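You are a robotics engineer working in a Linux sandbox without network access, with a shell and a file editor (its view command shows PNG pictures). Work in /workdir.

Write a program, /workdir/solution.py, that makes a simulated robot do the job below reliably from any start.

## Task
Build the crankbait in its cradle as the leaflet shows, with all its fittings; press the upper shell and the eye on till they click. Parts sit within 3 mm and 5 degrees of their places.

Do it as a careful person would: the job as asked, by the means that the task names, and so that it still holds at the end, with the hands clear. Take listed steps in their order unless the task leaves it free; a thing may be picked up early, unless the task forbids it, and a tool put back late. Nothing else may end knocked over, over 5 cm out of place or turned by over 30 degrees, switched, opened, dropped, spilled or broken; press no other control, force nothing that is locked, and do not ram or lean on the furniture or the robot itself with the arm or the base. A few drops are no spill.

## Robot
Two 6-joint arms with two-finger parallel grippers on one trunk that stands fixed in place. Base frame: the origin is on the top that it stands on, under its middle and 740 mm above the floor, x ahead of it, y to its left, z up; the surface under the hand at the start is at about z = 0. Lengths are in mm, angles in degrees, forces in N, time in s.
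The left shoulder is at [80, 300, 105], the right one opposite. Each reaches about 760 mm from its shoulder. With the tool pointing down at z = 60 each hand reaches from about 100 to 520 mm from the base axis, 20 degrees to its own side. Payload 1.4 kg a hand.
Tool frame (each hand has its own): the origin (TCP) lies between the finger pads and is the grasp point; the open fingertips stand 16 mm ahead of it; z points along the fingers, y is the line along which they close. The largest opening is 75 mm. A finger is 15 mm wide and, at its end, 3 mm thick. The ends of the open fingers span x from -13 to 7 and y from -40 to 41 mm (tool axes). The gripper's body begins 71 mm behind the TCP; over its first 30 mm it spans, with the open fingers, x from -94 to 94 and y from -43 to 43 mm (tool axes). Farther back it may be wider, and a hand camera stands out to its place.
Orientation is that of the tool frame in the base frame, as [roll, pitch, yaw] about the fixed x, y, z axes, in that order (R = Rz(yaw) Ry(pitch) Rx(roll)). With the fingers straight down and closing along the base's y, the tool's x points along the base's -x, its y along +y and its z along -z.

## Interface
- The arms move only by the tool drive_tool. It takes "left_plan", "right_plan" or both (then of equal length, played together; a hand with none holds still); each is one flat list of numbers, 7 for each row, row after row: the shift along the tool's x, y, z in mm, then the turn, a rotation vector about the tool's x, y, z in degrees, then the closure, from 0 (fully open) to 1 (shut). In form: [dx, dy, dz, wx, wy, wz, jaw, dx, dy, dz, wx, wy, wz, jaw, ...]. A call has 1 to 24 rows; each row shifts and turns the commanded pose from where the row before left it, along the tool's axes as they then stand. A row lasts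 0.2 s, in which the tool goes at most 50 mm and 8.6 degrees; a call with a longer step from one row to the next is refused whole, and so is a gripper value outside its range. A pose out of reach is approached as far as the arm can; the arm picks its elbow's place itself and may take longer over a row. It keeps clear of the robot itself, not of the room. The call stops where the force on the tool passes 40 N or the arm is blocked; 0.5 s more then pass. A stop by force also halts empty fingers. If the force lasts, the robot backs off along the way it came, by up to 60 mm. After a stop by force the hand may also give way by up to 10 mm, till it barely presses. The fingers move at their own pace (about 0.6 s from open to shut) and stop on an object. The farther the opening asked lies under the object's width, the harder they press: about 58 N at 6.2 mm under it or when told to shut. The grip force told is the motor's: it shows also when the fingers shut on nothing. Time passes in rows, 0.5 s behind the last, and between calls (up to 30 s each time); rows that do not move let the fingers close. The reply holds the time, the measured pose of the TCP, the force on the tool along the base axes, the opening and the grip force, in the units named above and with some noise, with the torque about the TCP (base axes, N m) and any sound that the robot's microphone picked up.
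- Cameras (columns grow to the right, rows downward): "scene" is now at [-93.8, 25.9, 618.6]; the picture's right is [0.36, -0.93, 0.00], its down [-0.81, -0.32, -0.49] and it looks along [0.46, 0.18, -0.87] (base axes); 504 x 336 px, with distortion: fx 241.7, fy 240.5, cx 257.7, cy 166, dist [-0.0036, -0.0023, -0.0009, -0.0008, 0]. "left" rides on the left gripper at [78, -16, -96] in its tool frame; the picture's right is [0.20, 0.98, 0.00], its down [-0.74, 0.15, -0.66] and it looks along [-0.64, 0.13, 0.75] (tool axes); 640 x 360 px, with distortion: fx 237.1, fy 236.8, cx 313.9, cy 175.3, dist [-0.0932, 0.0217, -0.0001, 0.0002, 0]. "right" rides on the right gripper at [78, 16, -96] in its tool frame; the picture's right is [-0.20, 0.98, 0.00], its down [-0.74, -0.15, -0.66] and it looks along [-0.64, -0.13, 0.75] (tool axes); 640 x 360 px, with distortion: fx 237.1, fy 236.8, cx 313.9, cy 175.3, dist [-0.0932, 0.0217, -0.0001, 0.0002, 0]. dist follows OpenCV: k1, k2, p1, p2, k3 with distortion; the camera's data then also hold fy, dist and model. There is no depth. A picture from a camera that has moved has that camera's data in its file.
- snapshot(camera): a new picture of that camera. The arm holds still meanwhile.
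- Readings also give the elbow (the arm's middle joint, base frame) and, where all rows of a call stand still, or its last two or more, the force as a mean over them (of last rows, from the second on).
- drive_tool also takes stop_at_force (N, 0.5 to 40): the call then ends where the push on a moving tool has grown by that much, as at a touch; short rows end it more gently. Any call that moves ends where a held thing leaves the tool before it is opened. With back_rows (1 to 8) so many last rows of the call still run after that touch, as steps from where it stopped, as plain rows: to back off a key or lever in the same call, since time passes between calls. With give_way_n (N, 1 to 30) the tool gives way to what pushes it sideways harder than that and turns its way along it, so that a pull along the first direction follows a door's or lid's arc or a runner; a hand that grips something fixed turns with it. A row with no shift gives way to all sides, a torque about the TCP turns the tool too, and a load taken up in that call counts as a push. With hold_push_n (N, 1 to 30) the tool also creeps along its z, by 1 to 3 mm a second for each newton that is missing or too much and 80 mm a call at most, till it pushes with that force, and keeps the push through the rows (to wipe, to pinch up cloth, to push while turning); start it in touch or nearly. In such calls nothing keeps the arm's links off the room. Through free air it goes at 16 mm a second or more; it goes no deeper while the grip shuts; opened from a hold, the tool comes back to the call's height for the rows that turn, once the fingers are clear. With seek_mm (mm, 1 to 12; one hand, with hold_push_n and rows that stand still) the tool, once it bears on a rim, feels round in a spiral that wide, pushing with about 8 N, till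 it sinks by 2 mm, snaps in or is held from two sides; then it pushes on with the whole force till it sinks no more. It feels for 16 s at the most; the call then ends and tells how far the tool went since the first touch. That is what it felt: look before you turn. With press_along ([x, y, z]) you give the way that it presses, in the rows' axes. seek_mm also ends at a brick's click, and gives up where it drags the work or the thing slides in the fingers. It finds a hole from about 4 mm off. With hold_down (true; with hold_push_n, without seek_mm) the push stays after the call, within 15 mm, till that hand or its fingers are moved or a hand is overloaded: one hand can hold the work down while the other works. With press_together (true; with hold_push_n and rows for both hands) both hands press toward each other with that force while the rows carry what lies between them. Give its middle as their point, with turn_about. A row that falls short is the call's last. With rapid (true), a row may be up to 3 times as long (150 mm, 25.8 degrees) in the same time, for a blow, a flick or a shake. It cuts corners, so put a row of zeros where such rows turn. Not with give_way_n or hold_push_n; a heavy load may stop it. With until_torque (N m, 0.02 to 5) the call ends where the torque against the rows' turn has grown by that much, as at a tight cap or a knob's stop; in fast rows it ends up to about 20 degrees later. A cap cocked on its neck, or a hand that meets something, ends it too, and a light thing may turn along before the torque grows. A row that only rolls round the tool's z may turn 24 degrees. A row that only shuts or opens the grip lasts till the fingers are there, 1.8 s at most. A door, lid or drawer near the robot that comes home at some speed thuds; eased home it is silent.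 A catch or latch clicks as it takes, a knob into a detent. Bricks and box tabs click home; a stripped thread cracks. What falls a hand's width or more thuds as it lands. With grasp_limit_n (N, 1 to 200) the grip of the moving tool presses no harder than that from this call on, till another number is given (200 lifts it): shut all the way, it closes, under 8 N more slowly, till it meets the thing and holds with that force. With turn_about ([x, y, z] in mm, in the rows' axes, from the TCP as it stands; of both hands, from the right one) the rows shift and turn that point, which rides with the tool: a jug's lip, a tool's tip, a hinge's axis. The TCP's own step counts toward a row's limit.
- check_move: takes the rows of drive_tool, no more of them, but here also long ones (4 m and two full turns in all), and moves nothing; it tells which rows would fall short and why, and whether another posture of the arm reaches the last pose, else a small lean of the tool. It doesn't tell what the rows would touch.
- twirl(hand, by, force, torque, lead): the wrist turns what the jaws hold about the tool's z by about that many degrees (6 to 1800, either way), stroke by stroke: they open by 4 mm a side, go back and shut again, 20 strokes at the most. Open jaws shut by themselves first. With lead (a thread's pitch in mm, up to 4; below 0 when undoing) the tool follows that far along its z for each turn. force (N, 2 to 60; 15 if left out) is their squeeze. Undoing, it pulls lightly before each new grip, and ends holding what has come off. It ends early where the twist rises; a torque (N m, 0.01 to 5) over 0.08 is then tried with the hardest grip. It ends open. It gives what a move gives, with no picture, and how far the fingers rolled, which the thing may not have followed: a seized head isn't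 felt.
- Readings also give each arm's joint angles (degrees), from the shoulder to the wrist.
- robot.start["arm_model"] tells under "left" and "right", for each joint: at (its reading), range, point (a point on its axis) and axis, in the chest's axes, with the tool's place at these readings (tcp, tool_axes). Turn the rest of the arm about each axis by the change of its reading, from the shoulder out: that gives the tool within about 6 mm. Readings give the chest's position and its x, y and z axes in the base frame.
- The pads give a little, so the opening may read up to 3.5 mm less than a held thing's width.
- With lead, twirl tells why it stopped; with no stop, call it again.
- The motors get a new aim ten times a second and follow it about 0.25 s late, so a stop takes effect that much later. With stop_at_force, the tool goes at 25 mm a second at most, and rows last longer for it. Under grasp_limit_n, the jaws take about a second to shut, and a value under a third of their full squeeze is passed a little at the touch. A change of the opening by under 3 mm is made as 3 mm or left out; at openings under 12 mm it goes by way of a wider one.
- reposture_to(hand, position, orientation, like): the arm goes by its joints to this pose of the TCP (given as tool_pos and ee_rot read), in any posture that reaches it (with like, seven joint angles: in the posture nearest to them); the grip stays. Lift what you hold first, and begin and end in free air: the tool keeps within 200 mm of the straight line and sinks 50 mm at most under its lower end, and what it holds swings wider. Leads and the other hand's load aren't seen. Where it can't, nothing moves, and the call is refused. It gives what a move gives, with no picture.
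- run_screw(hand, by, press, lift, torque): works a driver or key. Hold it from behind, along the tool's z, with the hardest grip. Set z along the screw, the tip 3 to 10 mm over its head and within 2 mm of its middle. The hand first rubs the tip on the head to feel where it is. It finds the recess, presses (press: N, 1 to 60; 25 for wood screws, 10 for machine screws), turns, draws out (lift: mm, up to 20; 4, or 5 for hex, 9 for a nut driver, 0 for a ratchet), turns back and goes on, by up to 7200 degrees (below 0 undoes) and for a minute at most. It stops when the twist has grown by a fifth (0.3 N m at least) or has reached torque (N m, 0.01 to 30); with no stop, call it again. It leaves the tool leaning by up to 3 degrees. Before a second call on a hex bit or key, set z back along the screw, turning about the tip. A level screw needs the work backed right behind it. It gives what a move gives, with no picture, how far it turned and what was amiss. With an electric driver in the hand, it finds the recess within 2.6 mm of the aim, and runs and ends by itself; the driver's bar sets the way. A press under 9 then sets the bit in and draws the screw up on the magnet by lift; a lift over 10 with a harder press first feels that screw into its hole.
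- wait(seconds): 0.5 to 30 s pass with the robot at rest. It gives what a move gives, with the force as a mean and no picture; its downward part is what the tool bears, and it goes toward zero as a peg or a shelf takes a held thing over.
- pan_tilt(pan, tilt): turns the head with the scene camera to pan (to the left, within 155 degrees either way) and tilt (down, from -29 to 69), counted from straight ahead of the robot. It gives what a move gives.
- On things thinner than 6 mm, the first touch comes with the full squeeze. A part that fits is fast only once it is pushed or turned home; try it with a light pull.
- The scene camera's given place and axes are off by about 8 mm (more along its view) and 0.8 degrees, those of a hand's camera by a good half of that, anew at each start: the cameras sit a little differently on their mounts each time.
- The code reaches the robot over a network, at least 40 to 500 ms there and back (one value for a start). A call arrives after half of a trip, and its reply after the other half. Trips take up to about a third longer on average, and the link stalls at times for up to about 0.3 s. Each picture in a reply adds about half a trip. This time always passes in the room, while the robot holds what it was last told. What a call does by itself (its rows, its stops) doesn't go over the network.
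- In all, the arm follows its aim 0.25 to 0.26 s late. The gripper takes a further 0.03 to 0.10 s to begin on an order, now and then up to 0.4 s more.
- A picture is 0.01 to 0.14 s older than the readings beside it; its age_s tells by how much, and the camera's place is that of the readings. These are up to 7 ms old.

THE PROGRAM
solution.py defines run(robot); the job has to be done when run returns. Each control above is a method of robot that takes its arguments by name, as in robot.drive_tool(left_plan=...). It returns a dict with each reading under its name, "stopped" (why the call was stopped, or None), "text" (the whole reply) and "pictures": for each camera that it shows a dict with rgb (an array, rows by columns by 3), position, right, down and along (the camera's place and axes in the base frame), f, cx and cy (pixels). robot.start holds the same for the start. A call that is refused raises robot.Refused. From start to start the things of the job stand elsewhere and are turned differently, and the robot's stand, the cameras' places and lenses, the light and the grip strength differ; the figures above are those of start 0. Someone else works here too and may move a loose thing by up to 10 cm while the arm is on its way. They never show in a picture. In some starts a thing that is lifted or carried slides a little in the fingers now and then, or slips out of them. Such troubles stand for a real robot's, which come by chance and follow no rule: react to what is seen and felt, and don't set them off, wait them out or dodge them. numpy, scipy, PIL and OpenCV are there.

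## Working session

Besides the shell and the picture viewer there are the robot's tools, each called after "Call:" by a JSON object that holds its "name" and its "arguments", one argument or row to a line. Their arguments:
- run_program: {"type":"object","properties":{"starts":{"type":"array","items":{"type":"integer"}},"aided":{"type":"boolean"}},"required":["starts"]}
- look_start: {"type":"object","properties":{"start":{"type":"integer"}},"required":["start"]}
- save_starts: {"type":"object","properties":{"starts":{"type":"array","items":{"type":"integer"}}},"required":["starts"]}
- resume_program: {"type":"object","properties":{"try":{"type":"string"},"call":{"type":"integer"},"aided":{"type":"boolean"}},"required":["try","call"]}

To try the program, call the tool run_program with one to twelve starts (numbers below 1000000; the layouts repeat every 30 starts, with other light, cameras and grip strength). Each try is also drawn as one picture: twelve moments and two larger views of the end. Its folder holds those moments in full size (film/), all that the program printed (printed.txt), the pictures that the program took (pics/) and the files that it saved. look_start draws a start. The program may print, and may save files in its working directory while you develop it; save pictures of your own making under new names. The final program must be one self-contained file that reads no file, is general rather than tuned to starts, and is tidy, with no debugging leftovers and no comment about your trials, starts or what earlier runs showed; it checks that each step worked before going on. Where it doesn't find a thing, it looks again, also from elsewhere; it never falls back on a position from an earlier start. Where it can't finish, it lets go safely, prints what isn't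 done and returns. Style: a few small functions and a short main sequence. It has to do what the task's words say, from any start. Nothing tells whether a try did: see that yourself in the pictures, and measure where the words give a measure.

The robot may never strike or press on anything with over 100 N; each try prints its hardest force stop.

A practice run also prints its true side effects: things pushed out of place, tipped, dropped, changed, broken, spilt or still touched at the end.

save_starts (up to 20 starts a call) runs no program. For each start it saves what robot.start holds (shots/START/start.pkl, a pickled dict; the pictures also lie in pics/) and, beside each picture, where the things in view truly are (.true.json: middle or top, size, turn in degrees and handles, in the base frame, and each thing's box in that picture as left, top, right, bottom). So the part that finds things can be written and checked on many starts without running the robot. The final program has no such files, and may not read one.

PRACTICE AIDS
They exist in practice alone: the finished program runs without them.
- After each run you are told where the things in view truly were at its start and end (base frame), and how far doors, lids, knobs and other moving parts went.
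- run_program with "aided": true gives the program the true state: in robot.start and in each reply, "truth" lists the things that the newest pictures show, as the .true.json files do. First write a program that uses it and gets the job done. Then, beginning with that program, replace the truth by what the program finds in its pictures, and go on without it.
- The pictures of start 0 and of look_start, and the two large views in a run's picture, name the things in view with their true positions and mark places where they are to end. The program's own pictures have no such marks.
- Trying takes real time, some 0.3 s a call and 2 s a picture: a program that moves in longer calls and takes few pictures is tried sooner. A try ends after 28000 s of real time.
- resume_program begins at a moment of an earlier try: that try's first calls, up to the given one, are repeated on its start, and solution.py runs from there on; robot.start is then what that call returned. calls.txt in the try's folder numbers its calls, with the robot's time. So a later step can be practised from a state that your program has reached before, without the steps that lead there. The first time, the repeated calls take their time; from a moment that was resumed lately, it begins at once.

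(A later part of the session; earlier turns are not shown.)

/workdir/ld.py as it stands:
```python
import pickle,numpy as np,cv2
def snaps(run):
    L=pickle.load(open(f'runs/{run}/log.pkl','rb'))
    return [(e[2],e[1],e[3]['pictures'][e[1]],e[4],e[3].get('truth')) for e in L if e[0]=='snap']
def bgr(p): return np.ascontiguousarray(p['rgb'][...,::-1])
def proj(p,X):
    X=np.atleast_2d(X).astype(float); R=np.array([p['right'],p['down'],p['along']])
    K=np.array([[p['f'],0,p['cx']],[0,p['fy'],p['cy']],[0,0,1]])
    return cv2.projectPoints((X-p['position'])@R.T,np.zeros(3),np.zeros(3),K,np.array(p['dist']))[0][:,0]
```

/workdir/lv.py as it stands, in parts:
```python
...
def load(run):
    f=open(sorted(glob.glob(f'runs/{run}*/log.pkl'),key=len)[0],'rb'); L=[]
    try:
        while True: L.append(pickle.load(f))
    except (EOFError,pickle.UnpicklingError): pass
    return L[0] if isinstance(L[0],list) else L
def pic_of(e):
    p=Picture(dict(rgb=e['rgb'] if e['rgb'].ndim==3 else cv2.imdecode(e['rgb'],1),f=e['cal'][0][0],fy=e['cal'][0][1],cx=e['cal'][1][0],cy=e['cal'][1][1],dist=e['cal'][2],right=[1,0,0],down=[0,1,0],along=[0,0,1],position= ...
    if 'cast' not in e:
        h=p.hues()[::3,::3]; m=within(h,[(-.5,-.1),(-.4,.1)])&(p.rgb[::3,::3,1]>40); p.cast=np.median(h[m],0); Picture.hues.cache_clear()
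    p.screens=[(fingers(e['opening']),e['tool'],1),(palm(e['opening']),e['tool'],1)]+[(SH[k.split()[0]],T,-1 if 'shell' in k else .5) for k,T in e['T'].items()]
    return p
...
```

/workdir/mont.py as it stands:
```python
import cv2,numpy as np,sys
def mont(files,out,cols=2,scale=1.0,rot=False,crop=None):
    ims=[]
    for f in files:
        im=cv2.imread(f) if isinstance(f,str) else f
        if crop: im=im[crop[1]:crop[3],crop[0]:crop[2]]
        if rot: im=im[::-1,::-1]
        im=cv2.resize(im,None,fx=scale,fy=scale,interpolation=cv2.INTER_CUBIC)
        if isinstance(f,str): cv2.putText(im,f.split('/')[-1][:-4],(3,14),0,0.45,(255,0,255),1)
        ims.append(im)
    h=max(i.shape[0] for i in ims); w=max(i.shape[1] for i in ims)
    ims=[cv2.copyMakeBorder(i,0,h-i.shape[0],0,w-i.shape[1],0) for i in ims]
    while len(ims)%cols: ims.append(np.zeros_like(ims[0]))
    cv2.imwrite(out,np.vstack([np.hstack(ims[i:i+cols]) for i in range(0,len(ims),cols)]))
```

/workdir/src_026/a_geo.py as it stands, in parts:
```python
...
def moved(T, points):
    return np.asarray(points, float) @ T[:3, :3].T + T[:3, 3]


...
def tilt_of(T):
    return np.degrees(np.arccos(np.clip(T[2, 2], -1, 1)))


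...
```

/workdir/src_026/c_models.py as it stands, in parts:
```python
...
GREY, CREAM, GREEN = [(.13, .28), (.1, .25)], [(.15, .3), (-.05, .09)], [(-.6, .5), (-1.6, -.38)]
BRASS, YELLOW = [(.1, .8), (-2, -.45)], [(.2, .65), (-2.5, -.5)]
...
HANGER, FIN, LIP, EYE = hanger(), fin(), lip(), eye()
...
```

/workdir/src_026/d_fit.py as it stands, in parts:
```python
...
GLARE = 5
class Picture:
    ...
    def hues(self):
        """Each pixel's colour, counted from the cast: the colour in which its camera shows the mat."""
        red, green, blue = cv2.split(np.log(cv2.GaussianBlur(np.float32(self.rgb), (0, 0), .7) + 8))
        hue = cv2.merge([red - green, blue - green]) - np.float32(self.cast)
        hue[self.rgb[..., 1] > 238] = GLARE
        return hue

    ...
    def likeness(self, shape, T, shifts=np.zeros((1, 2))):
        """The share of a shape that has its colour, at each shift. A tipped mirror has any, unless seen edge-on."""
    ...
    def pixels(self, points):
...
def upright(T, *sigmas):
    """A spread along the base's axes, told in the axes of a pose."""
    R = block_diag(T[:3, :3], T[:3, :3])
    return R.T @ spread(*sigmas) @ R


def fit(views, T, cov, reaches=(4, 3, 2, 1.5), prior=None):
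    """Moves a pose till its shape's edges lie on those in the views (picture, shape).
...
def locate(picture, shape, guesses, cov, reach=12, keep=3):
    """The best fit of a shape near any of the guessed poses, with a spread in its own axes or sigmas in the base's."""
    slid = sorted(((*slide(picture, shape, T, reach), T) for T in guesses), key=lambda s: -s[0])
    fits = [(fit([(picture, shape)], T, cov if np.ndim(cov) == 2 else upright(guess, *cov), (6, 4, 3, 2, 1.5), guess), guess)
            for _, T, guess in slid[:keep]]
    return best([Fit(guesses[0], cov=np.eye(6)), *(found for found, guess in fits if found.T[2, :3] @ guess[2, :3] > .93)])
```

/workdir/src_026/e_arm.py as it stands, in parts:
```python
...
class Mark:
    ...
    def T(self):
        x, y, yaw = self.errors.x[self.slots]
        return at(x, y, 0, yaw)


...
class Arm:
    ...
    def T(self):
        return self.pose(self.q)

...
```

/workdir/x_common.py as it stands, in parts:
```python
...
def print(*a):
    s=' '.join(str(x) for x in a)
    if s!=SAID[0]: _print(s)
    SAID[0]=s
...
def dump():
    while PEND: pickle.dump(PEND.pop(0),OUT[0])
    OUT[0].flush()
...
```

View /workdir/v/b.png

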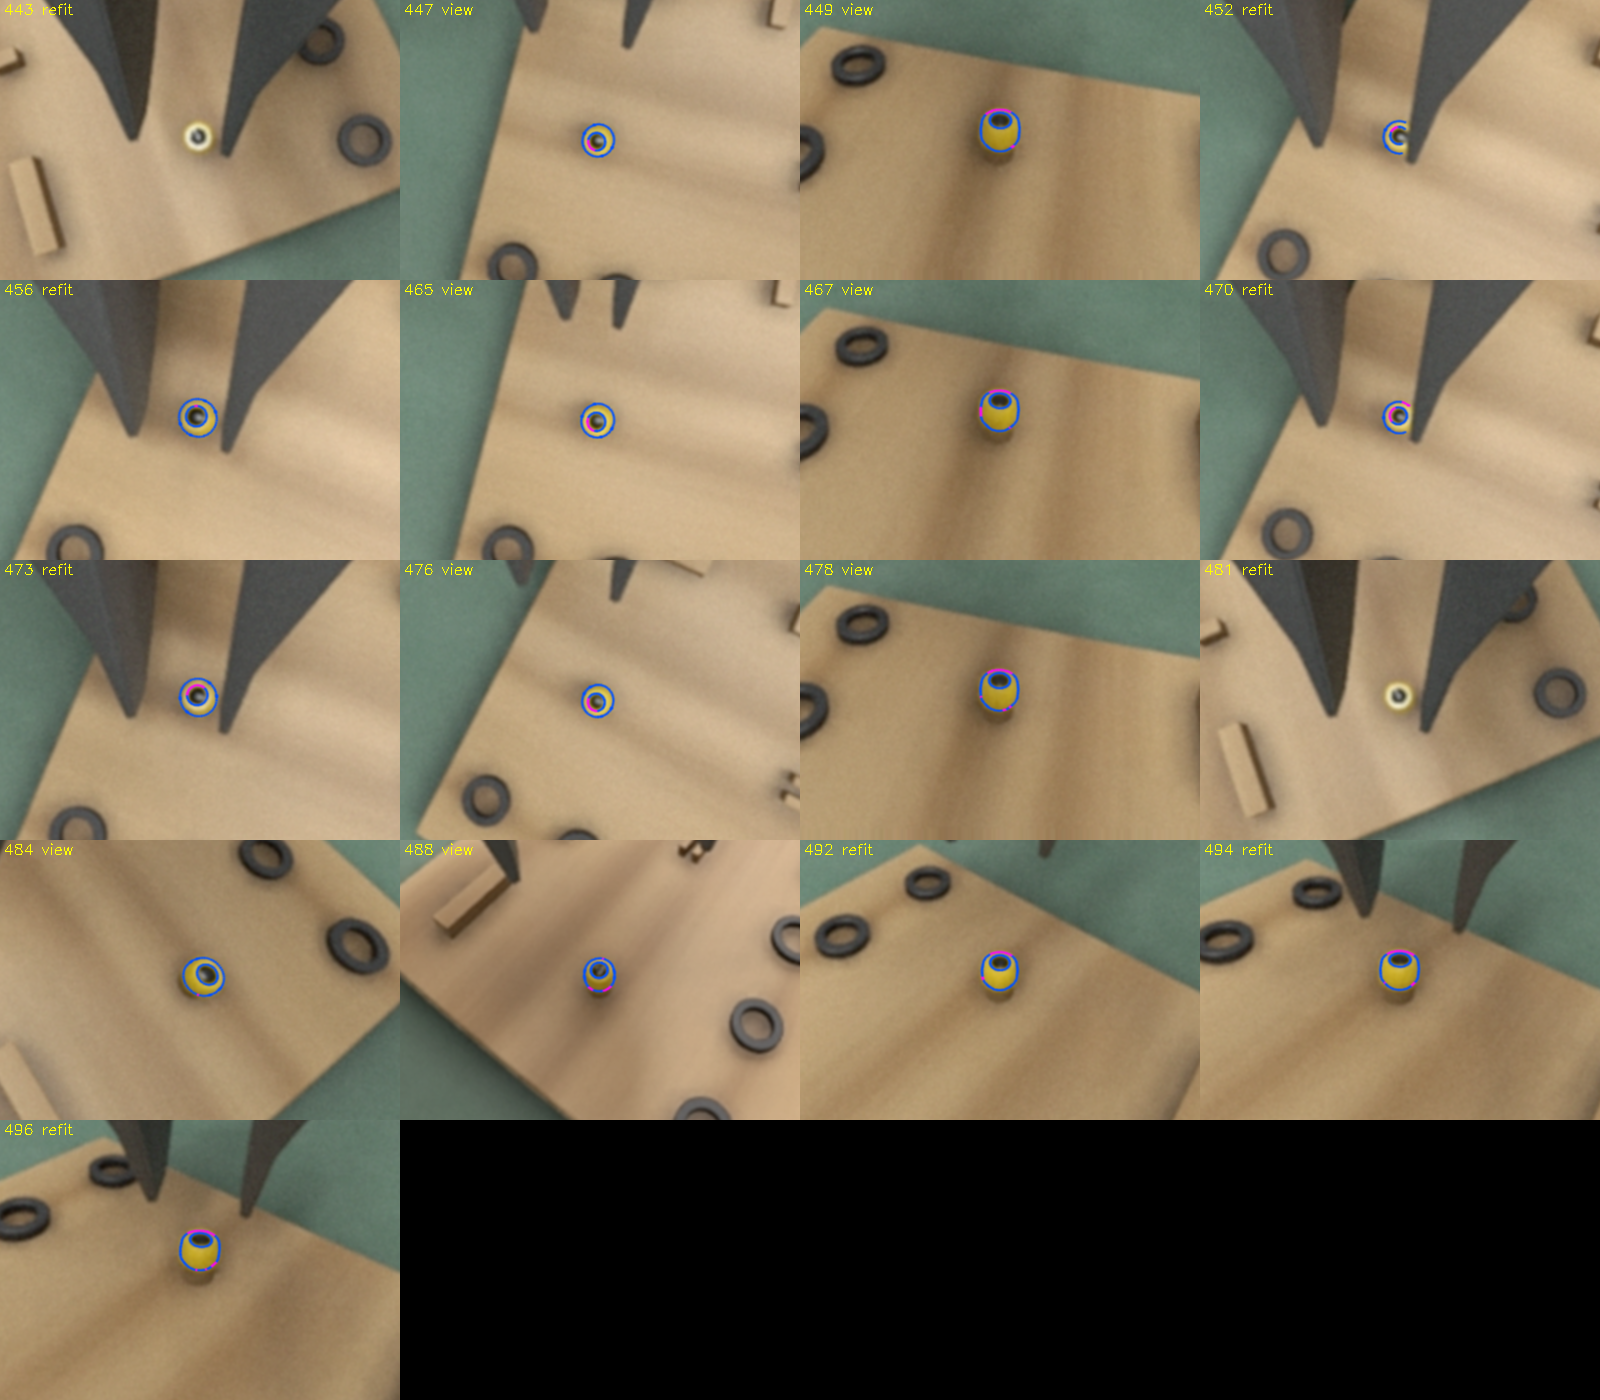

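View /workdir/v/a.png

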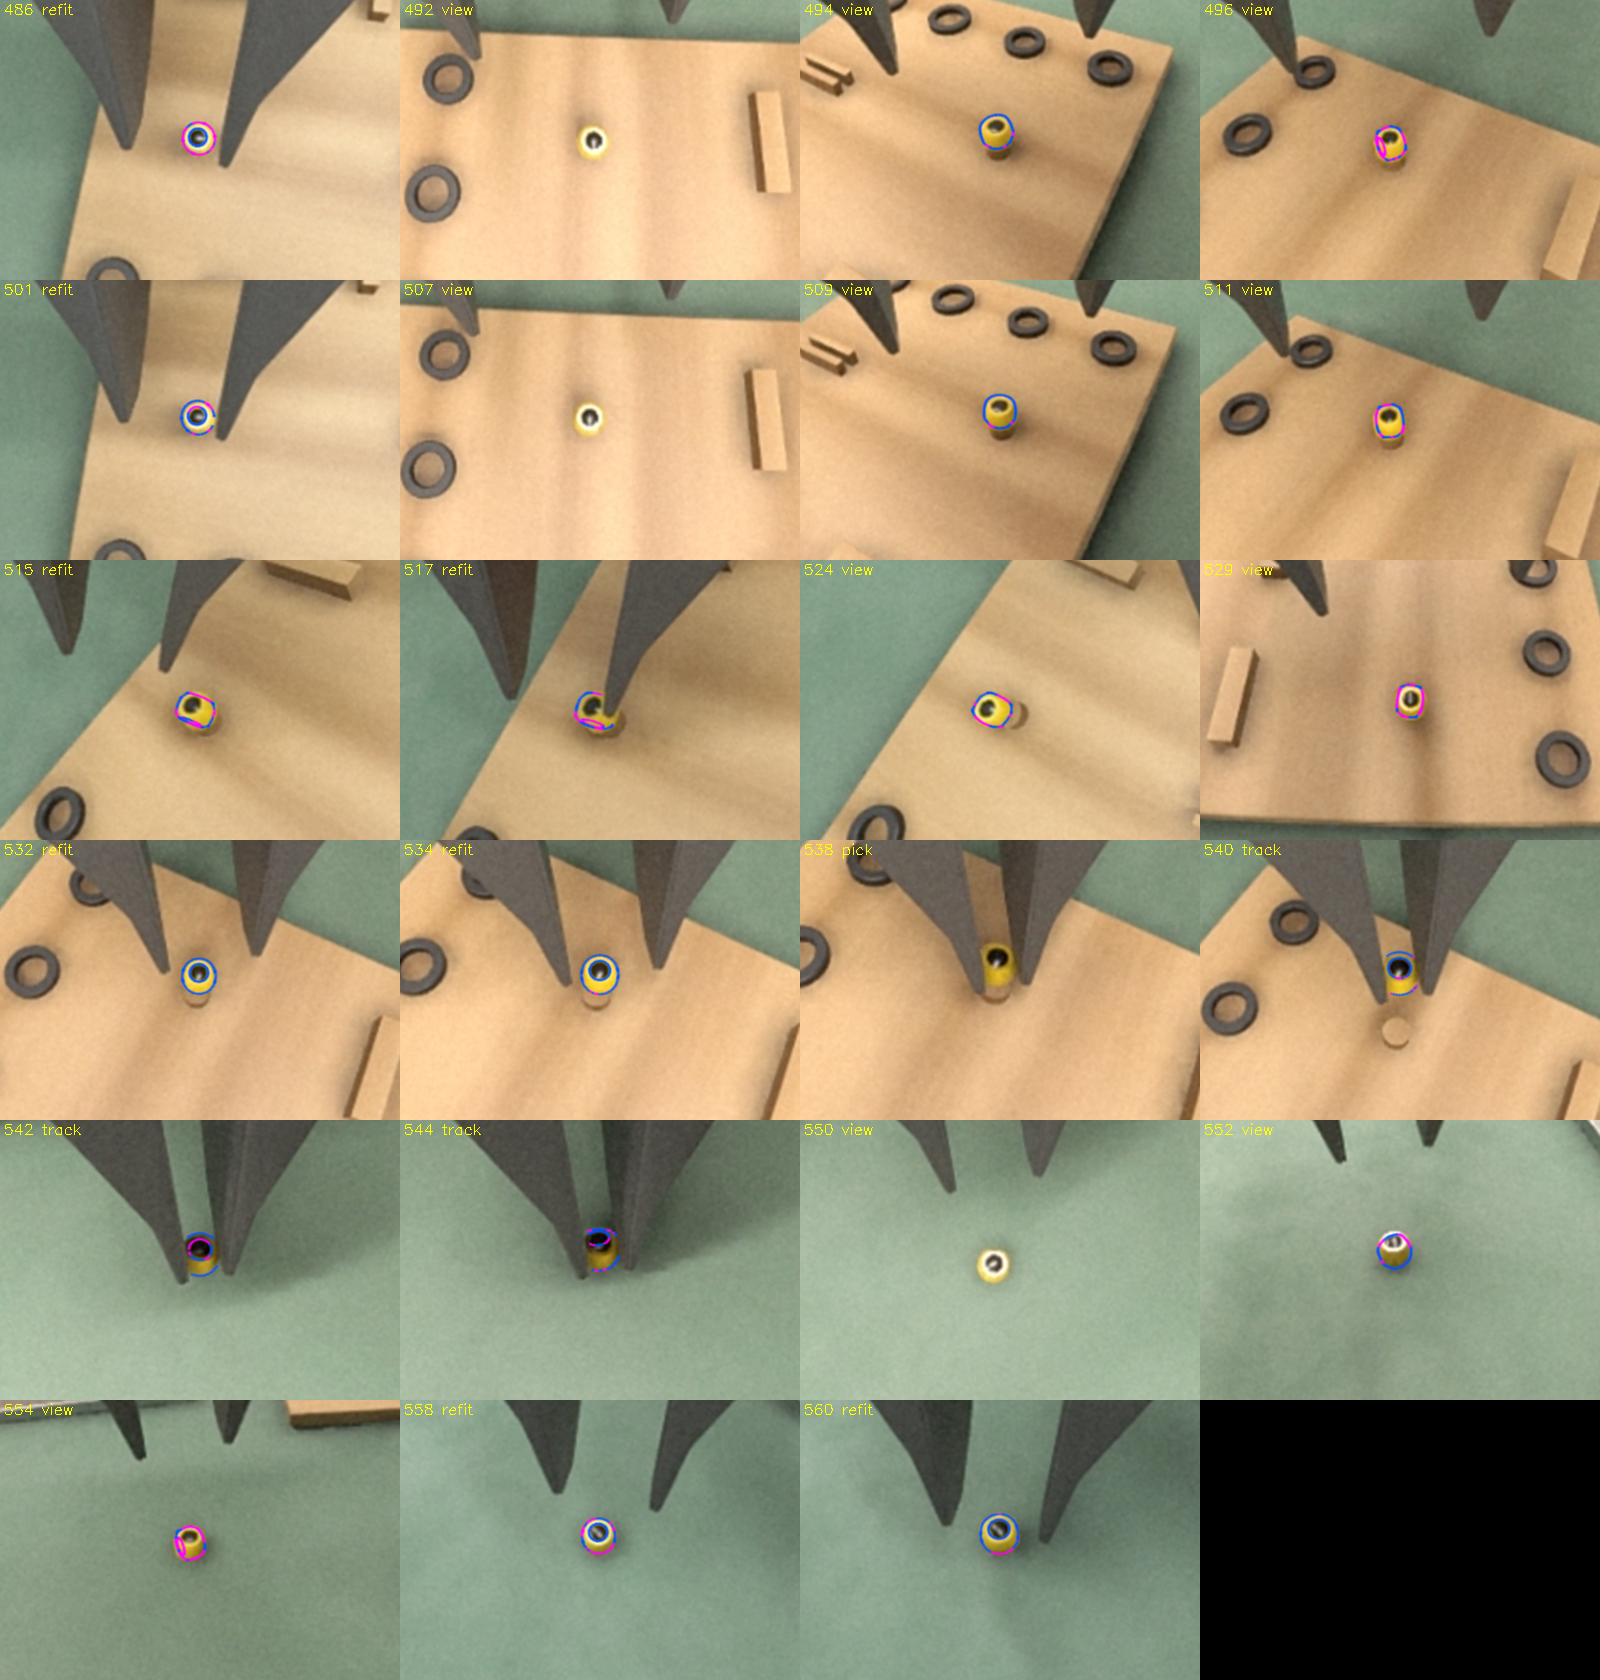

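```bash
cd /workdir && cat dev.py | head -40; cat > t8.py <<'EOF'
"""eye pictures: collect"""
from lv import *
out=[]
for d in sorted(glob.glob('runs/02[4-6]_start*')):
    try: L=load(d[5:])
    except Exception: continue
    for e in L:
        if e['kind']=='look' and e['tag']=='eye':
            fits=[f for f in e['fits'] if f[0] and f[0][0]=='EYE']
            if fits: out.append((d[5:],e,fits))
pickle.dump(out,open('eyes.pkl','wb')); print(len(out))
EOF
python t8.py
```

```text
import glob,pickle,sys,os
for _f in sorted(glob.glob('/workdir/src/[a-y]_*.py')): exec(compile(open(_f).read(),_f,'exec'))
from ld import snaps
from scipy.optimize import least_squares
from mont import mont
np.set_printoptions(precision=2,suppress=True,linewidth=160)
def draw(pic,items,scale=2,crop=None,gamma=1,dots=True):
    im=(255*(pic.rgb/255)**gamma).astype(np.uint8)[...,::-1]
    im=cv2.resize(np.ascontiguousarray(im),None,fx=scale,fy=scale,interpolation=cv2.INTER_CUBIC)
    for k,(shape,T) in enumerate(items):
        _,uv,n,t=pic.edges(shape,T)
        if len(uv)==0: continue
        off,tr=find_edges(pic.image(shape.kind),uv,n,t,1.5)
        for u,o,w in zip(uv,off,tr):
            q=((u+.5)*scale-.5)
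            cv2.circle(im,(int(q[0]*16),int(q[1]*16)),10,(255,80,0) if w>.3 and abs(o)<.6 else (255,0,255),-1,cv2.LINE_AA,4)
    if crop is not None:
        c,w,h=crop; im=cv2.getRectSubPix(im,(int(w*scale),int(h*scale)),(float(round(c[0]*scale)),float(round(c[1]*scale))))
    return np.ascontiguousarray(im[::-1,::-1])
def adjust(views,build,par,sig,Ts,covs,rounds=(3,2,1.5,1.5),mask=None):
    """views: list of lists of (pic,key); build(par,key)->Shape. Joint GN over poses and shape parameters."""
    par=np.array(par,float); par0=par.copy(); sig=np.array(sig,float); Ts=list(Ts); T0=list(Ts); n=len(par); free=np.nonzero(sig>0)[0]
    for reach in rounds:
        cache={}
        def sh(j,key):
            if (j,key) not in cache:
                q=par.copy()
                if j>=0: q[j]+=.02
                cache[j,key]=build(q,key)
            return cache[j,key]
        rows=[];miss=[];tr=[]
        for i,V in enumerate(views):
            for pic,key in V:
                T=Ts[i]; pts,uv,nn,t=pic.edges(sh(-1,key),T)
                if mask is not None: k=mask(pic,pts,uv,nn); pts,uv,nn,t=pts[k],uv[k],nn[k],t[k]
                if not len(pts): continue
                o,w=find_edges(pic,uv,nn,t,reach); J=np.zeros((len(pts),len(free)+6*len(Ts)))
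                for a,d in enumerate(.01*np.eye(6)): J[:,len(free)+6*i+a]=((pic.pixels(moved(T@step(d),pts))-uv)*nn).sum(1)/.01
                for a,j in enumerate(free):
                    p2=sh(j,key).edges(moved(inv(T),pic.eye))[0]; D=norm(pts[:,None]-p2[None],axis=2); k=D.argmin(1)
299
```

```bash
cd /workdir && cat > t9.py <<'EOF'
from lv import *
out=pickle.load(open('eyes.pkl','rb'))
import copy
N=copy.copy(EYE); N.kind='brass'
YY=YELLOW
def within2(hue,colour):
    glare = (colour in (GREY, BRASS, YELLOW)) & (abs(hue[..., 1] - GLARE) < 3)
    return (cv2.inRange(hue, *np.transpose(colour)) > 0) | glare
import dev
old=dev.within
R=[]
for run,e,fits in out:
    w=e['where'].split('<')[0]
    p=pic_of(e); p.screens=[s for s in p.screens if s[0] is not EYE]
    guess=fits[0][4]
    if tilt_of(guess)>40: continue
    res=[]
    for shape,wi in((EYE,old),(EYE,within2),(N,within2)):
        dev.within=wi
        if w=='track': f=fit([(p,shape)],guess,upright(guess,1,1,1,1,1,1),(2.5,2,1.5))
        else: f=locate(p,shape,[guess],(4,4,2,2,2,2),12)
        res.append((f.score,f.count,f.T[:3,3]-guess[:3,3],p.likeness(shape,f.T)[0]))
    R.append((w,res))
    s=[r[0] for r in res]
    if min(s)<.7 or np.ptp(s)>.1: print(run,e['n'],e['where'][:22],' | '.join('%.2f n%d l%.2f %s'%(r[0],r[1],r[3],r[2].round(1)) for r in res))
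for w in set(r[0] for r in R):
    print(w,sum(r[0]==w for r in R),np.mean([[x[0] for x in r[1]] for r in R if r[0]==w],0),np.mean([[x[2][2] for x in r[1]] for r in R if r[0]==w],0),np.std([[x[2][2] for x in r[1]] for r in R if r[0]==w],0))
EOF
python t9.py 2>&1 | cut -c1-200 | tail -70
```

```text
025_start40 593 view<examine<find 0.66 n96 l0.77 [0.  3.1 1.1] | 0.66 n96 l0.77 [0.  3.1 1.1] | 0.66 n96 l0.77 [0.  3.1 1.1]
025_start40 595 view<examine<find 0.68 n90 l0.83 [ 0.5 -4.4 -1.3] | 0.68 n90 l0.83 [ 0.5 -4.4 -1.3] | 0.68 n90 l0.83 [ 0.5 -4.4 -1.3]
025_start40 601 view<seated<g 0.40 n85 l0.79 [2.9 1.6 1.1] | 0.40 n85 l0.79 [2.9 1.6 1.1] | 0.40 n85 l0.79 [2.9 1.6 1.1]
025_start40 612 track<pick<advance 0.37 n55 l0.16 [-0.  -0.6  0. ] | 0.37 n55 l0.16 [-0.  -0.6  0. ] | 0.37 n55 l0.16 [-0.  -0.6  0. ]
025_start40 615 track<hover<insert 0.57 n55 l0.67 [0.6 0.6 0. ] | 0.57 n55 l0.67 [0.6 0.6 0. ] | 0.57 n55 l0.67 [0.6 0.6 0. ]
025_start40 634 view<seated<g 0.10 n85 l0.06 [ 5.6 -6.9 -0.2] | 0.10 n85 l0.06 [ 5.6 -6.9 -0.2] | 0.24 n96 l0.16 [ 6.7 -4.7  1.2]
025_start40 636 view<seated<g 0.69 n96 l0.77 [-0.2 -0.3  1.5] | 0.69 n96 l0.77 [-0.2 -0.3  1.5] | 0.69 n96 l0.77 [-0.2 -0.3  1.5]
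025_start40 638 view<examine<find 0.69 n96 l0.81 [-0.2 -0.7  2.3] | 0.69 n96 l0.81 [-0.2 -0.7  2.3] | 0.69 n96 l0.81 [-0.2 -0.7  2.3]
025_start40 644 view<seated<g 0.50 n71 l0.84 [ 1.9 -0.2  0. ] | 0.50 n71 l0.84 [ 1.9 -0.2  0. ] | 0.50 n71 l0.84 [ 1.9 -0.2  0. ]
025_start40 649 refit<pick<advance 0.17 n85 l0.08 [7.5 5.  1.7] | 0.17 n85 l0.08 [7.5 5.  1.7] | 0.17 n85 l0.08 [7.5 5.  1.7]
025_start40 651 view<examine<find 0.04 n84 l0.02 [9.1 1.5 0.7] | 0.04 n84 l0.02 [9.1 1.5 0.7] | 0.21 n96 l0.06 [ 0.6  0.5 -0.7]
025_start40 655 view<examine<find 0.60 n86 l0.93 [-1.7 -0.9 -0.7] | 0.60 n86 l0.93 [-1.7 -0.9 -0.7] | 0.60 n86 l0.93 [-1.7 -0.9 -0.7]
025_start40 659 view<seated<g 0.29 n96 l0.19 [ 6.3 -5.   2.4] | 0.29 n96 l0.19 [ 6.3 -5.   2.4] | 0.27 n96 l0.19 [ 6.5 -4.8  2. ]
025_start40 666 refit<pick<advance 0.16 n90 l0.56 [-6.1 10.6  1.9] | 0.16 n90 l0.56 [-6.1 10.6  1.9] | 0.14 n89 l0.52 [-5.9 10.7  1.6]
025_start40 668 view<examine<find 0.08 n82 l0.04 [10.1  1.5  0.1] | 0.08 n82 l0.04 [10.1  1.5  0.1] | 0.08 n82 l0.04 [10.1  1.5  0.1]
025_start40 676 view<seated<g 0.04 n90 l0.02 [10.5  3.3  0.8] | 0.04 n90 l0.02 [10.5  3.3  0.8] | 0.04 n90 l0.02 [10.5  3.3  0.8]
025_start40 682 refit<pick<advance 0.24 n88 l0.13 [ 6.5 -4.4  0.6] | 0.24 n88 l0.13 [ 6.5 -4.4  0.6] | 0.24 n88 l0.13 [ 6.5 -4.4  0.6]
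025_start40 686 view<examine<find 0.64 n93 l0.85 [ 1.5 -1.5  0.9] | 0.64 n93 l0.85 [ 1.5 -1.5  0.9] | 0.64 n93 l0.85 [ 1.5 -1.5  0.9]
025_start40 690 view<seated<g 0.08 n84 l0.05 [ 6.  -6.3  0.1] | 0.08 n84 l0.05 [ 6.  -6.3  0.1] | 0.09 n84 l0.05 [ 6.  -6.3 -0. ]
025_start40 706 view<examine<find 0.47 n96 l0.77 [-2.7 -2.1  3.2] | 0.47 n96 l0.77 [-2.7 -2.1  3.2] | 0.47 n96 l0.77 [-2.7 -2.1  3.2]
025_start40 708 view<examine<find 0.66 n87 l0.96 [ 2.1 -0.7 -3.7] | 0.66 n87 l0.96 [ 2.1 -0.7 -3.7] | 0.66 n87 l0.96 [ 2.1 -0.7 -3.7]
025_start40 712 view<seated<g 0.55 n69 l0.91 [-1.1 -1.2 -0.3] | 0.55 n69 l0.91 [-1.1 -1.2 -0.3] | 0.55 n69 l0.91 [-1.1 -1.2 -0.3]
025_start40 714 view<seated<g 0.37 n96 l0.71 [-0.6  0.2  2.7] | 0.37 n96 l0.71 [-0.6  0.2  2.7] | 0.34 n96 l0.71 [-0.6  0.2  2.9]
025_start40 717 refit<pick<advance 0.55 n102 l0.96 [-0.2  1.1 -1.1] | 0.55 n102 l0.96 [-0.2  1.1 -1.1] | 0.55 n102 l0.96 [-0.2  1.1 -1.1]
025_start40 719 refit<pick<advance 0.64 n86 l0.91 [ 0.7  0.1 -1.1] | 0.64 n86 l0.91 [ 0.7  0.1 -1.1] | 0.64 n86 l0.91 [ 0.7  0.1 -1.1]
025_start40 724 track<pick<advance 0.31 n64 l0.89 [ 0.1 -1.5 -0.3] | 0.31 n64 l0.89 [ 0.1 -1.5 -0.3] | 0.31 n64 l0.89 [ 0.1 -1.5 -0.3]
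025_start40 726 track<hover<insert 0.25 n64 l0.82 [-1.3  0.3 -0.3] | 0.25 n64 l0.82 [-1.3  0.3 -0.3] | 0.25 n64 l0.82 [-1.3  0.3 -0.3]
025_start41 438 refit<pick<advance 0.98 n96 l0.65 [0.1 0.7 2.8] | 0.98 n96 l0.75 [0.1 0.7 2.8] | 0.84 n96 l0.75 [-0.2  0.   0.6]
025_start54 421 track<hover<insert 0.44 n55 l0.55 [ 0.1 -0.1  0.1] | 0.44 n55 l0.55 [ 0.1 -0.1  0.1] | 0.44 n55 l0.55 [ 0.1 -0.1  0.1]
025_start54 439 view<seated<g 0.69 n74 l0.84 [0.8 2.1 0.4] | 0.69 n74 l0.84 [0.8 2.1 0.4] | 0.69 n74 l0.84 [0.8 2.1 0.4]
025_start56 428 track<pick<advance 0.64 n55 l0.70 [0.7 0.3 0.3] | 0.64 n55 l0.70 [0.7 0.3 0.3] | 0.64 n55 l0.70 [0.7 0.3 0.3]
025_start56 430 track<hover<insert 0.63 n55 l0.57 [ 0.6 -0.   0.3] | 0.63 n55 l0.57 [ 0.6 -0.   0.3] | 0.63 n55 l0.57 [ 0.6 -0.   0.3]
026_start34 514 track<hover<insert 0.18 n58 l0.05 [0.  0.  0.1] | 0.18 n58 l0.05 [0.  0.  0.1] | 0.18 n58 l0.05 [0.  0.  0.1]
026_start38 443 refit<pick<advance 0.00 n0 l0.00 [0. 0. 0.] | 0.00 n0 l0.00 [0. 0. 0.] | 0.00 n0 l0.00 [0. 0. 0.]
026_start38 473 refit<pick<advance 0.33 n96 l0.06 [0.4 0.8 3.4] | 0.33 n96 l0.06 [0.4 0.8 3.4] | 0.33 n96 l0.06 [0.4 0.8 3.4]
026_start38 481 refit<pick<advance 0.00 n0 l0.00 [0. 0. 0.] | 0.00 n0 l0.00 [0. 0. 0.] | 0.00 n0 l0.00 [0. 0. 0.]
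026_start38 520 view<seated<g 0.22 n96 l0.24 [-3.5 -1.1  0.1] | 0.22 n96 l0.24 [-3.5 -1.1  0.1] | 0.25 n96 l0.50 [-10.1   9.2   1.6]
026_start38 522 view<seated<g 0.63 n102 l0.83 [1.3 5.5 3.2] | 0.63 n102 l0.83 [1.3 5.5 3.2] | 0.63 n102 l0.83 [1.3 5.5 3.2]
026_start38 532 refit<pick<advance 0.57 n96 l0.79 [ 0.4 -0.5  0.3] | 0.57 n96 l0.79 [ 0.4 -0.5  0.3] | 0.57 n96 l0.79 [ 0.4 -0.5  0.3]
026_start38 534 refit<pick<advance 0.58 n96 l0.79 [ 0.2 -0.2  0.6] | 0.58 n96 l0.79 [ 0.2 -0.2  0.6] | 0.58 n96 l0.79 [ 0.2 -0.2  0.6]
026_start38 540 track<pick<advance 0.79 n51 l0.51 [0.  0.3 0.3] | 0.79 n51 l0.51 [0.  0.3 0.3] | 0.69 n51 l0.51 [-0.1  0.3 -0.3]
026_start38 557 view<seated<g 0.68 n96 l0.40 [-0.7  1.4  1. ] | 0.68 n96 l0.40 [-0.7  1.4  1. ] | 0.68 n96 l0.40 [-0.6  1.4  1. ]
026_start39 415 track<hover<insert 0.64 n51 l0.49 [-0.   0.1  0.3] | 0.64 n51 l0.49 [-0.   0.1  0.3] | 0.64 n51 l0.49 [-0.   0.1  0.3]
026_start39 433 view<seated<g 0.72 n73 l0.84 [ 1.  -1.4  0.2] | 0.72 n73 l0.84 [ 1.  -1.4  0.2] | 0.65 n74 l0.84 [ 1.  -1.3  0.4]
026_start44 452 view<seated<g 0.61 n101 l0.73 [-1.6 -0.5  2.3] | 0.61 n101 l0.73 [-1.6 -0.5  2.3] | 0.61 n101 l0.73 [-1.6 -0.5  2.3]
026_start46 486 refit<pick<advance 0.44 n96 l0.08 [0.4 0.5 3.9] | 0.87 n96 l0.17 [0.4 0.5 3.9] | 0.94 n96 l0.19 [-0.8 -1.  -1.9]
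026_start46 492 view<examine<find 0.00 n0 l0.00 [0. 0. 0.] | 0.78 n96 l0.35 [0.2 0.9 5.6] | 0.78 n96 l0.40 [-0.6  0.2 -0. ]
026_start46 501 refit<pick<advance 0.21 n93 l0.04 [0.8 0.3 3.8] | 0.75 n93 l0.15 [0.8 0.3 3.8] | 0.94 n96 l0.19 [-0.6 -0.7 -2.2]
026_start46 507 view<examine<find 0.00 n0 l0.00 [0. 0. 0.] | 0.78 n96 l0.27 [0.3 0.7 5.6] | 0.64 n88 l0.38 [-0.3 -0.1 -0.9]
026_start46 542 track<set_down<g 0.68 n52 l0.58 [-0.1  0.3 -0.2] | 0.68 n52 l0.58 [-0.1  0.3 -0.2] | 0.68 n52 l0.58 [-0.1  0.3 -0.2]
026_start46 544 track<set_down<g 0.62 n52 l0.60 [-0.1  0.  -0.2] | 0.62 n52 l0.60 [-0.1  0.  -0.2] | 0.62 n52 l0.60 [-0.1  0.  -0.2]
026_start46 550 view<examine<find 0.00 n0 l0.02 [0. 0. 0.] | 0.80 n96 l0.31 [1.7 0.5 5.3] | 0.83 n96 l0.35 [ 2.5 -0.3 -1.5]
026_start46 552 view<examine<find 0.64 n102 l0.31 [ 3.5 -4.6  1.1] | 0.65 n102 l0.54 [ 3.5 -4.7  1.2] | 0.76 n102 l0.58 [ 3.5 -4.5  1.2]
026_start46 554 view<examine<find 0.70 n102 l0.85 [-3.   1.1  0.7] | 0.70 n102 l0.85 [-3.   1.1  0.7] | 0.70 n102 l0.85 [-3.   1.1  0.7]
026_start46 568 track<hover<insert 0.69 n50 l0.76 [ 0.1 -0.3  0.1] | 0.69 n50 l0.76 [ 0.1 -0.3  0.1] | 0.69 n50 l0.76 [ 0.1 -0.3  0.1]
026_start46 584 view<seated<g 0.56 n85 l0.79 [0.1 1.1 0.7] | 0.56 n85 l0.79 [0.1 1.1 0.7] | 0.57 n84 l0.79 [0.1 1.1 0.7]
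026_start48 514 view<seated<g 0.70 n96 l0.76 [-1.   1.5  0.1] | 0.70 n96 l0.76 [-1.   1.5  0.1] | 0.76 n96 l0.74 [-0.7  1.3  0.6]
026_start52 456 track<hover<insert 0.45 n55 l0.74 [ 0.1 -0.   0.1] | 0.45 n55 l0.74 [ 0.1 -0.   0.1] | 0.45 n55 l0.74 [ 0.1 -0.   0.1]
026_start66 495 track<hover<insert 0.36 n47 l0.57 [-0.2 -0.1 -0.1] | 0.36 n47 l0.57 [-0.2 -0.1 -0.1] | 0.36 n47 l0.57 [-0.2 -0.1 -0.1]
026_start73 776 track<pick<advance 0.67 n47 l0.62 [-0.1  0.7  0.1] | 0.67 n47 l0.62 [-0.1  0.7  0.1] | 0.67 n47 l0.62 [-0.1  0.7  0.1]
026_start73 778 track<set_down<g 0.68 n47 l0.54 [-0.3  0.   0.3] | 0.68 n47 l0.54 [-0.3  0.   0.3] | 0.68 n47 l0.54 [-0.3  0.   0.3]
026_start77 434 track<pick<advance 0.68 n50 l0.66 [-0.5 -0.3  0.2] | 0.68 n50 l0.66 [-0.5 -0.3  0.2] | 0.68 n50 l0.66 [-0.5 -0.3  0.2]
026_start77 436 track<hover<insert 0.58 n50 l0.67 [0.1 0.2 0.2] | 0.58 n50 l0.67 [0.1 0.2 0.2] | 0.58 n50 l0.67 [0.1 0.2 0.2]
026_start77 449 track<hover<insert 0.54 n50 l0.71 [0.1 0.3 0.3] | 0.54 n50 l0.71 [0.1 0.3 0.3] | 0.54 n50 l0.71 [0.1 0.3 0.3]
026_start77 465 view<seated<g 0.68 n70 l0.82 [ 2.4  0.3 -0.6] | 0.68 n70 l0.82 [ 2.4  0.3 -0.6] | 0.68 n70 l0.82 [ 2.4  0.3 -0.6]
026_start79 524 track<hover<insert 0.58 n52 l0.60 [ 0.4 -0.3  0.4] | 0.58 n52 l0.60 [ 0.4 -0.3  0.4] | 0.56 n54 l0.63 [ 0.5 -0.  -0.7]
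026_start79 547 view<seated<g 0.03 n77 l0.02 [-8.7  1.3  0.5] | 0.90 n96 l0.38 [0.7 1.1 4. ] | 0.72 n75 l0.30 [ 0.2 -0.4 -0.4]
refit 87 [0.8  0.81 0.81] [0.6  0.6  0.39] [1.39 1.39 1.28]
view 103 [0.67 0.7  0.7 ] [0.17 0.37 0.14] [1.69 1.95 1.68]
track 105 [0.64 0.64 0.64] [0.2  0.2  0.18] [0.24 0.24 0.27]
```

```bash
cd /workdir && cat > t10.py <<'EOF'
from lv import *
out=pickle.load(open('eyes.pkl','rb'))
for run,e,fits in out:
    if (run,e['n']) in[('026_start38',443),('026_start38',473),('026_start46',492),('026_start46',486)]:
        p=pic_of(e); T=fits[0][4]
        c=p.pixels(moved(T,[0,0,6]))
        g=p.rgb[...,1].astype(int); x,y=c.round().astype(int)
        w=g[y-12:y+13,x-12:x+13]; yy,xx=np.unravel_index(cv2.GaussianBlur(np.float32(w),(0,0),1).argmin(),w.shape); y+=yy-12;x+=xx-12
        print(run,e['n'],x,y,p.cast)
        for k in range(3): print(p.rgb[y,x-12:x+13,k])
        print(p.hues()[y,x-12:x+13].T)
EOF
python t10.py 2>&1 | cut -c1-220 | tail -70
```

```text
026_start38 443 299 149 [-0.23 -0.15]
[141 143 144 141 131 105  70  49  47  46  46  48  61  83  98 103 107 120 154 199 222 212 189 167 151]
[115 117 118 118 110  92  63  46  48  48  47  46  54  69  79  82  84  98 135 183 211 205 183 161 146]
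[ 85  86  88  87  85  72  51  40  43  43  43  41  45  56  61  55  45  49  83 135 171 173 160 143 131]
[[ 0.42  0.42  0.41  0.4   0.39  0.36  0.33  0.29  0.23  0.21  0.22  0.27  0.34  0.39  0.42  0.43  0.44  0.41  0.36  0.31  0.29  0.27  0.27  0.26  0.26]
 [-0.14 -0.14 -0.13 -0.12 -0.1  -0.07 -0.03  0.02  0.06  0.07  0.07  0.04 -0.   -0.04 -0.11 -0.22 -0.36 -0.39 -0.28 -0.15 -0.07 -0.03  0.    0.02  0.03]]
026_start38 473 312 163 [-0.23 -0.15]
[131 148 170 188 195 180 137  82  52  56  59  49  30  29  64 125 170 170 144 127 117 114 115 115 116]
[108 122 142 160 170 161 124  73  49  56  59  48  29  25  53 107 148 146 121 104  95  93  93  92  95]
[72 65 62 71 89 96 80 50 39 52 58 47 22  8 20 56 82 77 58 55 61 67 71 72 72]
[[ 0.41  0.41  0.4   0.38  0.36  0.34  0.33  0.32  0.28  0.25  0.24  0.26  0.29  0.35  0.38  0.37  0.36  0.37  0.39  0.41  0.42  0.42  0.42  0.43  0.43]
 [-0.24 -0.43 -0.57 -0.57 -0.46 -0.35 -0.27 -0.18 -0.06  0.05  0.1   0.07 -0.1  -0.44 -0.51 -0.44 -0.42 -0.45 -0.48 -0.4  -0.26 -0.16 -0.11 -0.09 -0.1 ]]
026_start46 486 309 156 [-0.2  -0.17]
[165 172 212 243 247 255 229 131  65  54  57  45  35  31 100 231 253 177 158 155 155 155 156 157 158]
[141 144 181 214 225 248 220 123  60  50  53  41  32  25  90 216 237 155 131 126 126 125 127 126 129]
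[102  84  91  97 108 155 160  88  42  41  45  33  16   0  31 130 139  65  64  78  88  90  89  88  91]
[[ 0.35  0.36  0.34  0.32  0.28  5.    0.24  0.25  0.25  0.25  0.26  0.28  0.3   0.3   0.28  0.26  0.27  0.32  0.37  0.39  0.4   0.4   0.4   0.4   0.4 ]
 [-0.16 -0.32 -0.47 -0.54 -0.47  5.   -0.18 -0.14 -0.1  -0.03 -0.   -0.07 -0.34 -0.66 -0.5  -0.35 -0.38 -0.51 -0.47 -0.3  -0.19 -0.15 -0.16 -0.16 -0.16]]
026_start46 492 307 88 [-0.16 -0.2 ]
[254 251 247 248 241 255 255 128  47  53  66  72  55  45  81 212 255 255 213 193 194 197 204 210 217]
[202 199 196 199 205 247 255 117  38  43  55  60  42  31  66 195 255 224 170 147 150 151 154 160 169]
[148 145 131 118 116 177 220  94  21  33  47  50  31  17  39 152 197 138  80  73  96 106 107 111 119]
[[ 0.38  0.38  0.38  0.36  0.3   5.    5.    0.21  0.28  0.32  0.31  0.31  0.36  0.38  0.3   0.22  5.    0.27  0.36  0.41  0.41  0.41  0.42  0.41  0.4 ]
 [-0.1  -0.12 -0.19 -0.27 -0.26  5.    5.    0.02 -0.06 -0.04  0.03  0.04 -0.04 -0.16 -0.13 -0.07  5.   -0.25 -0.42 -0.39 -0.23 -0.15 -0.13 -0.14 -0.13]]
```

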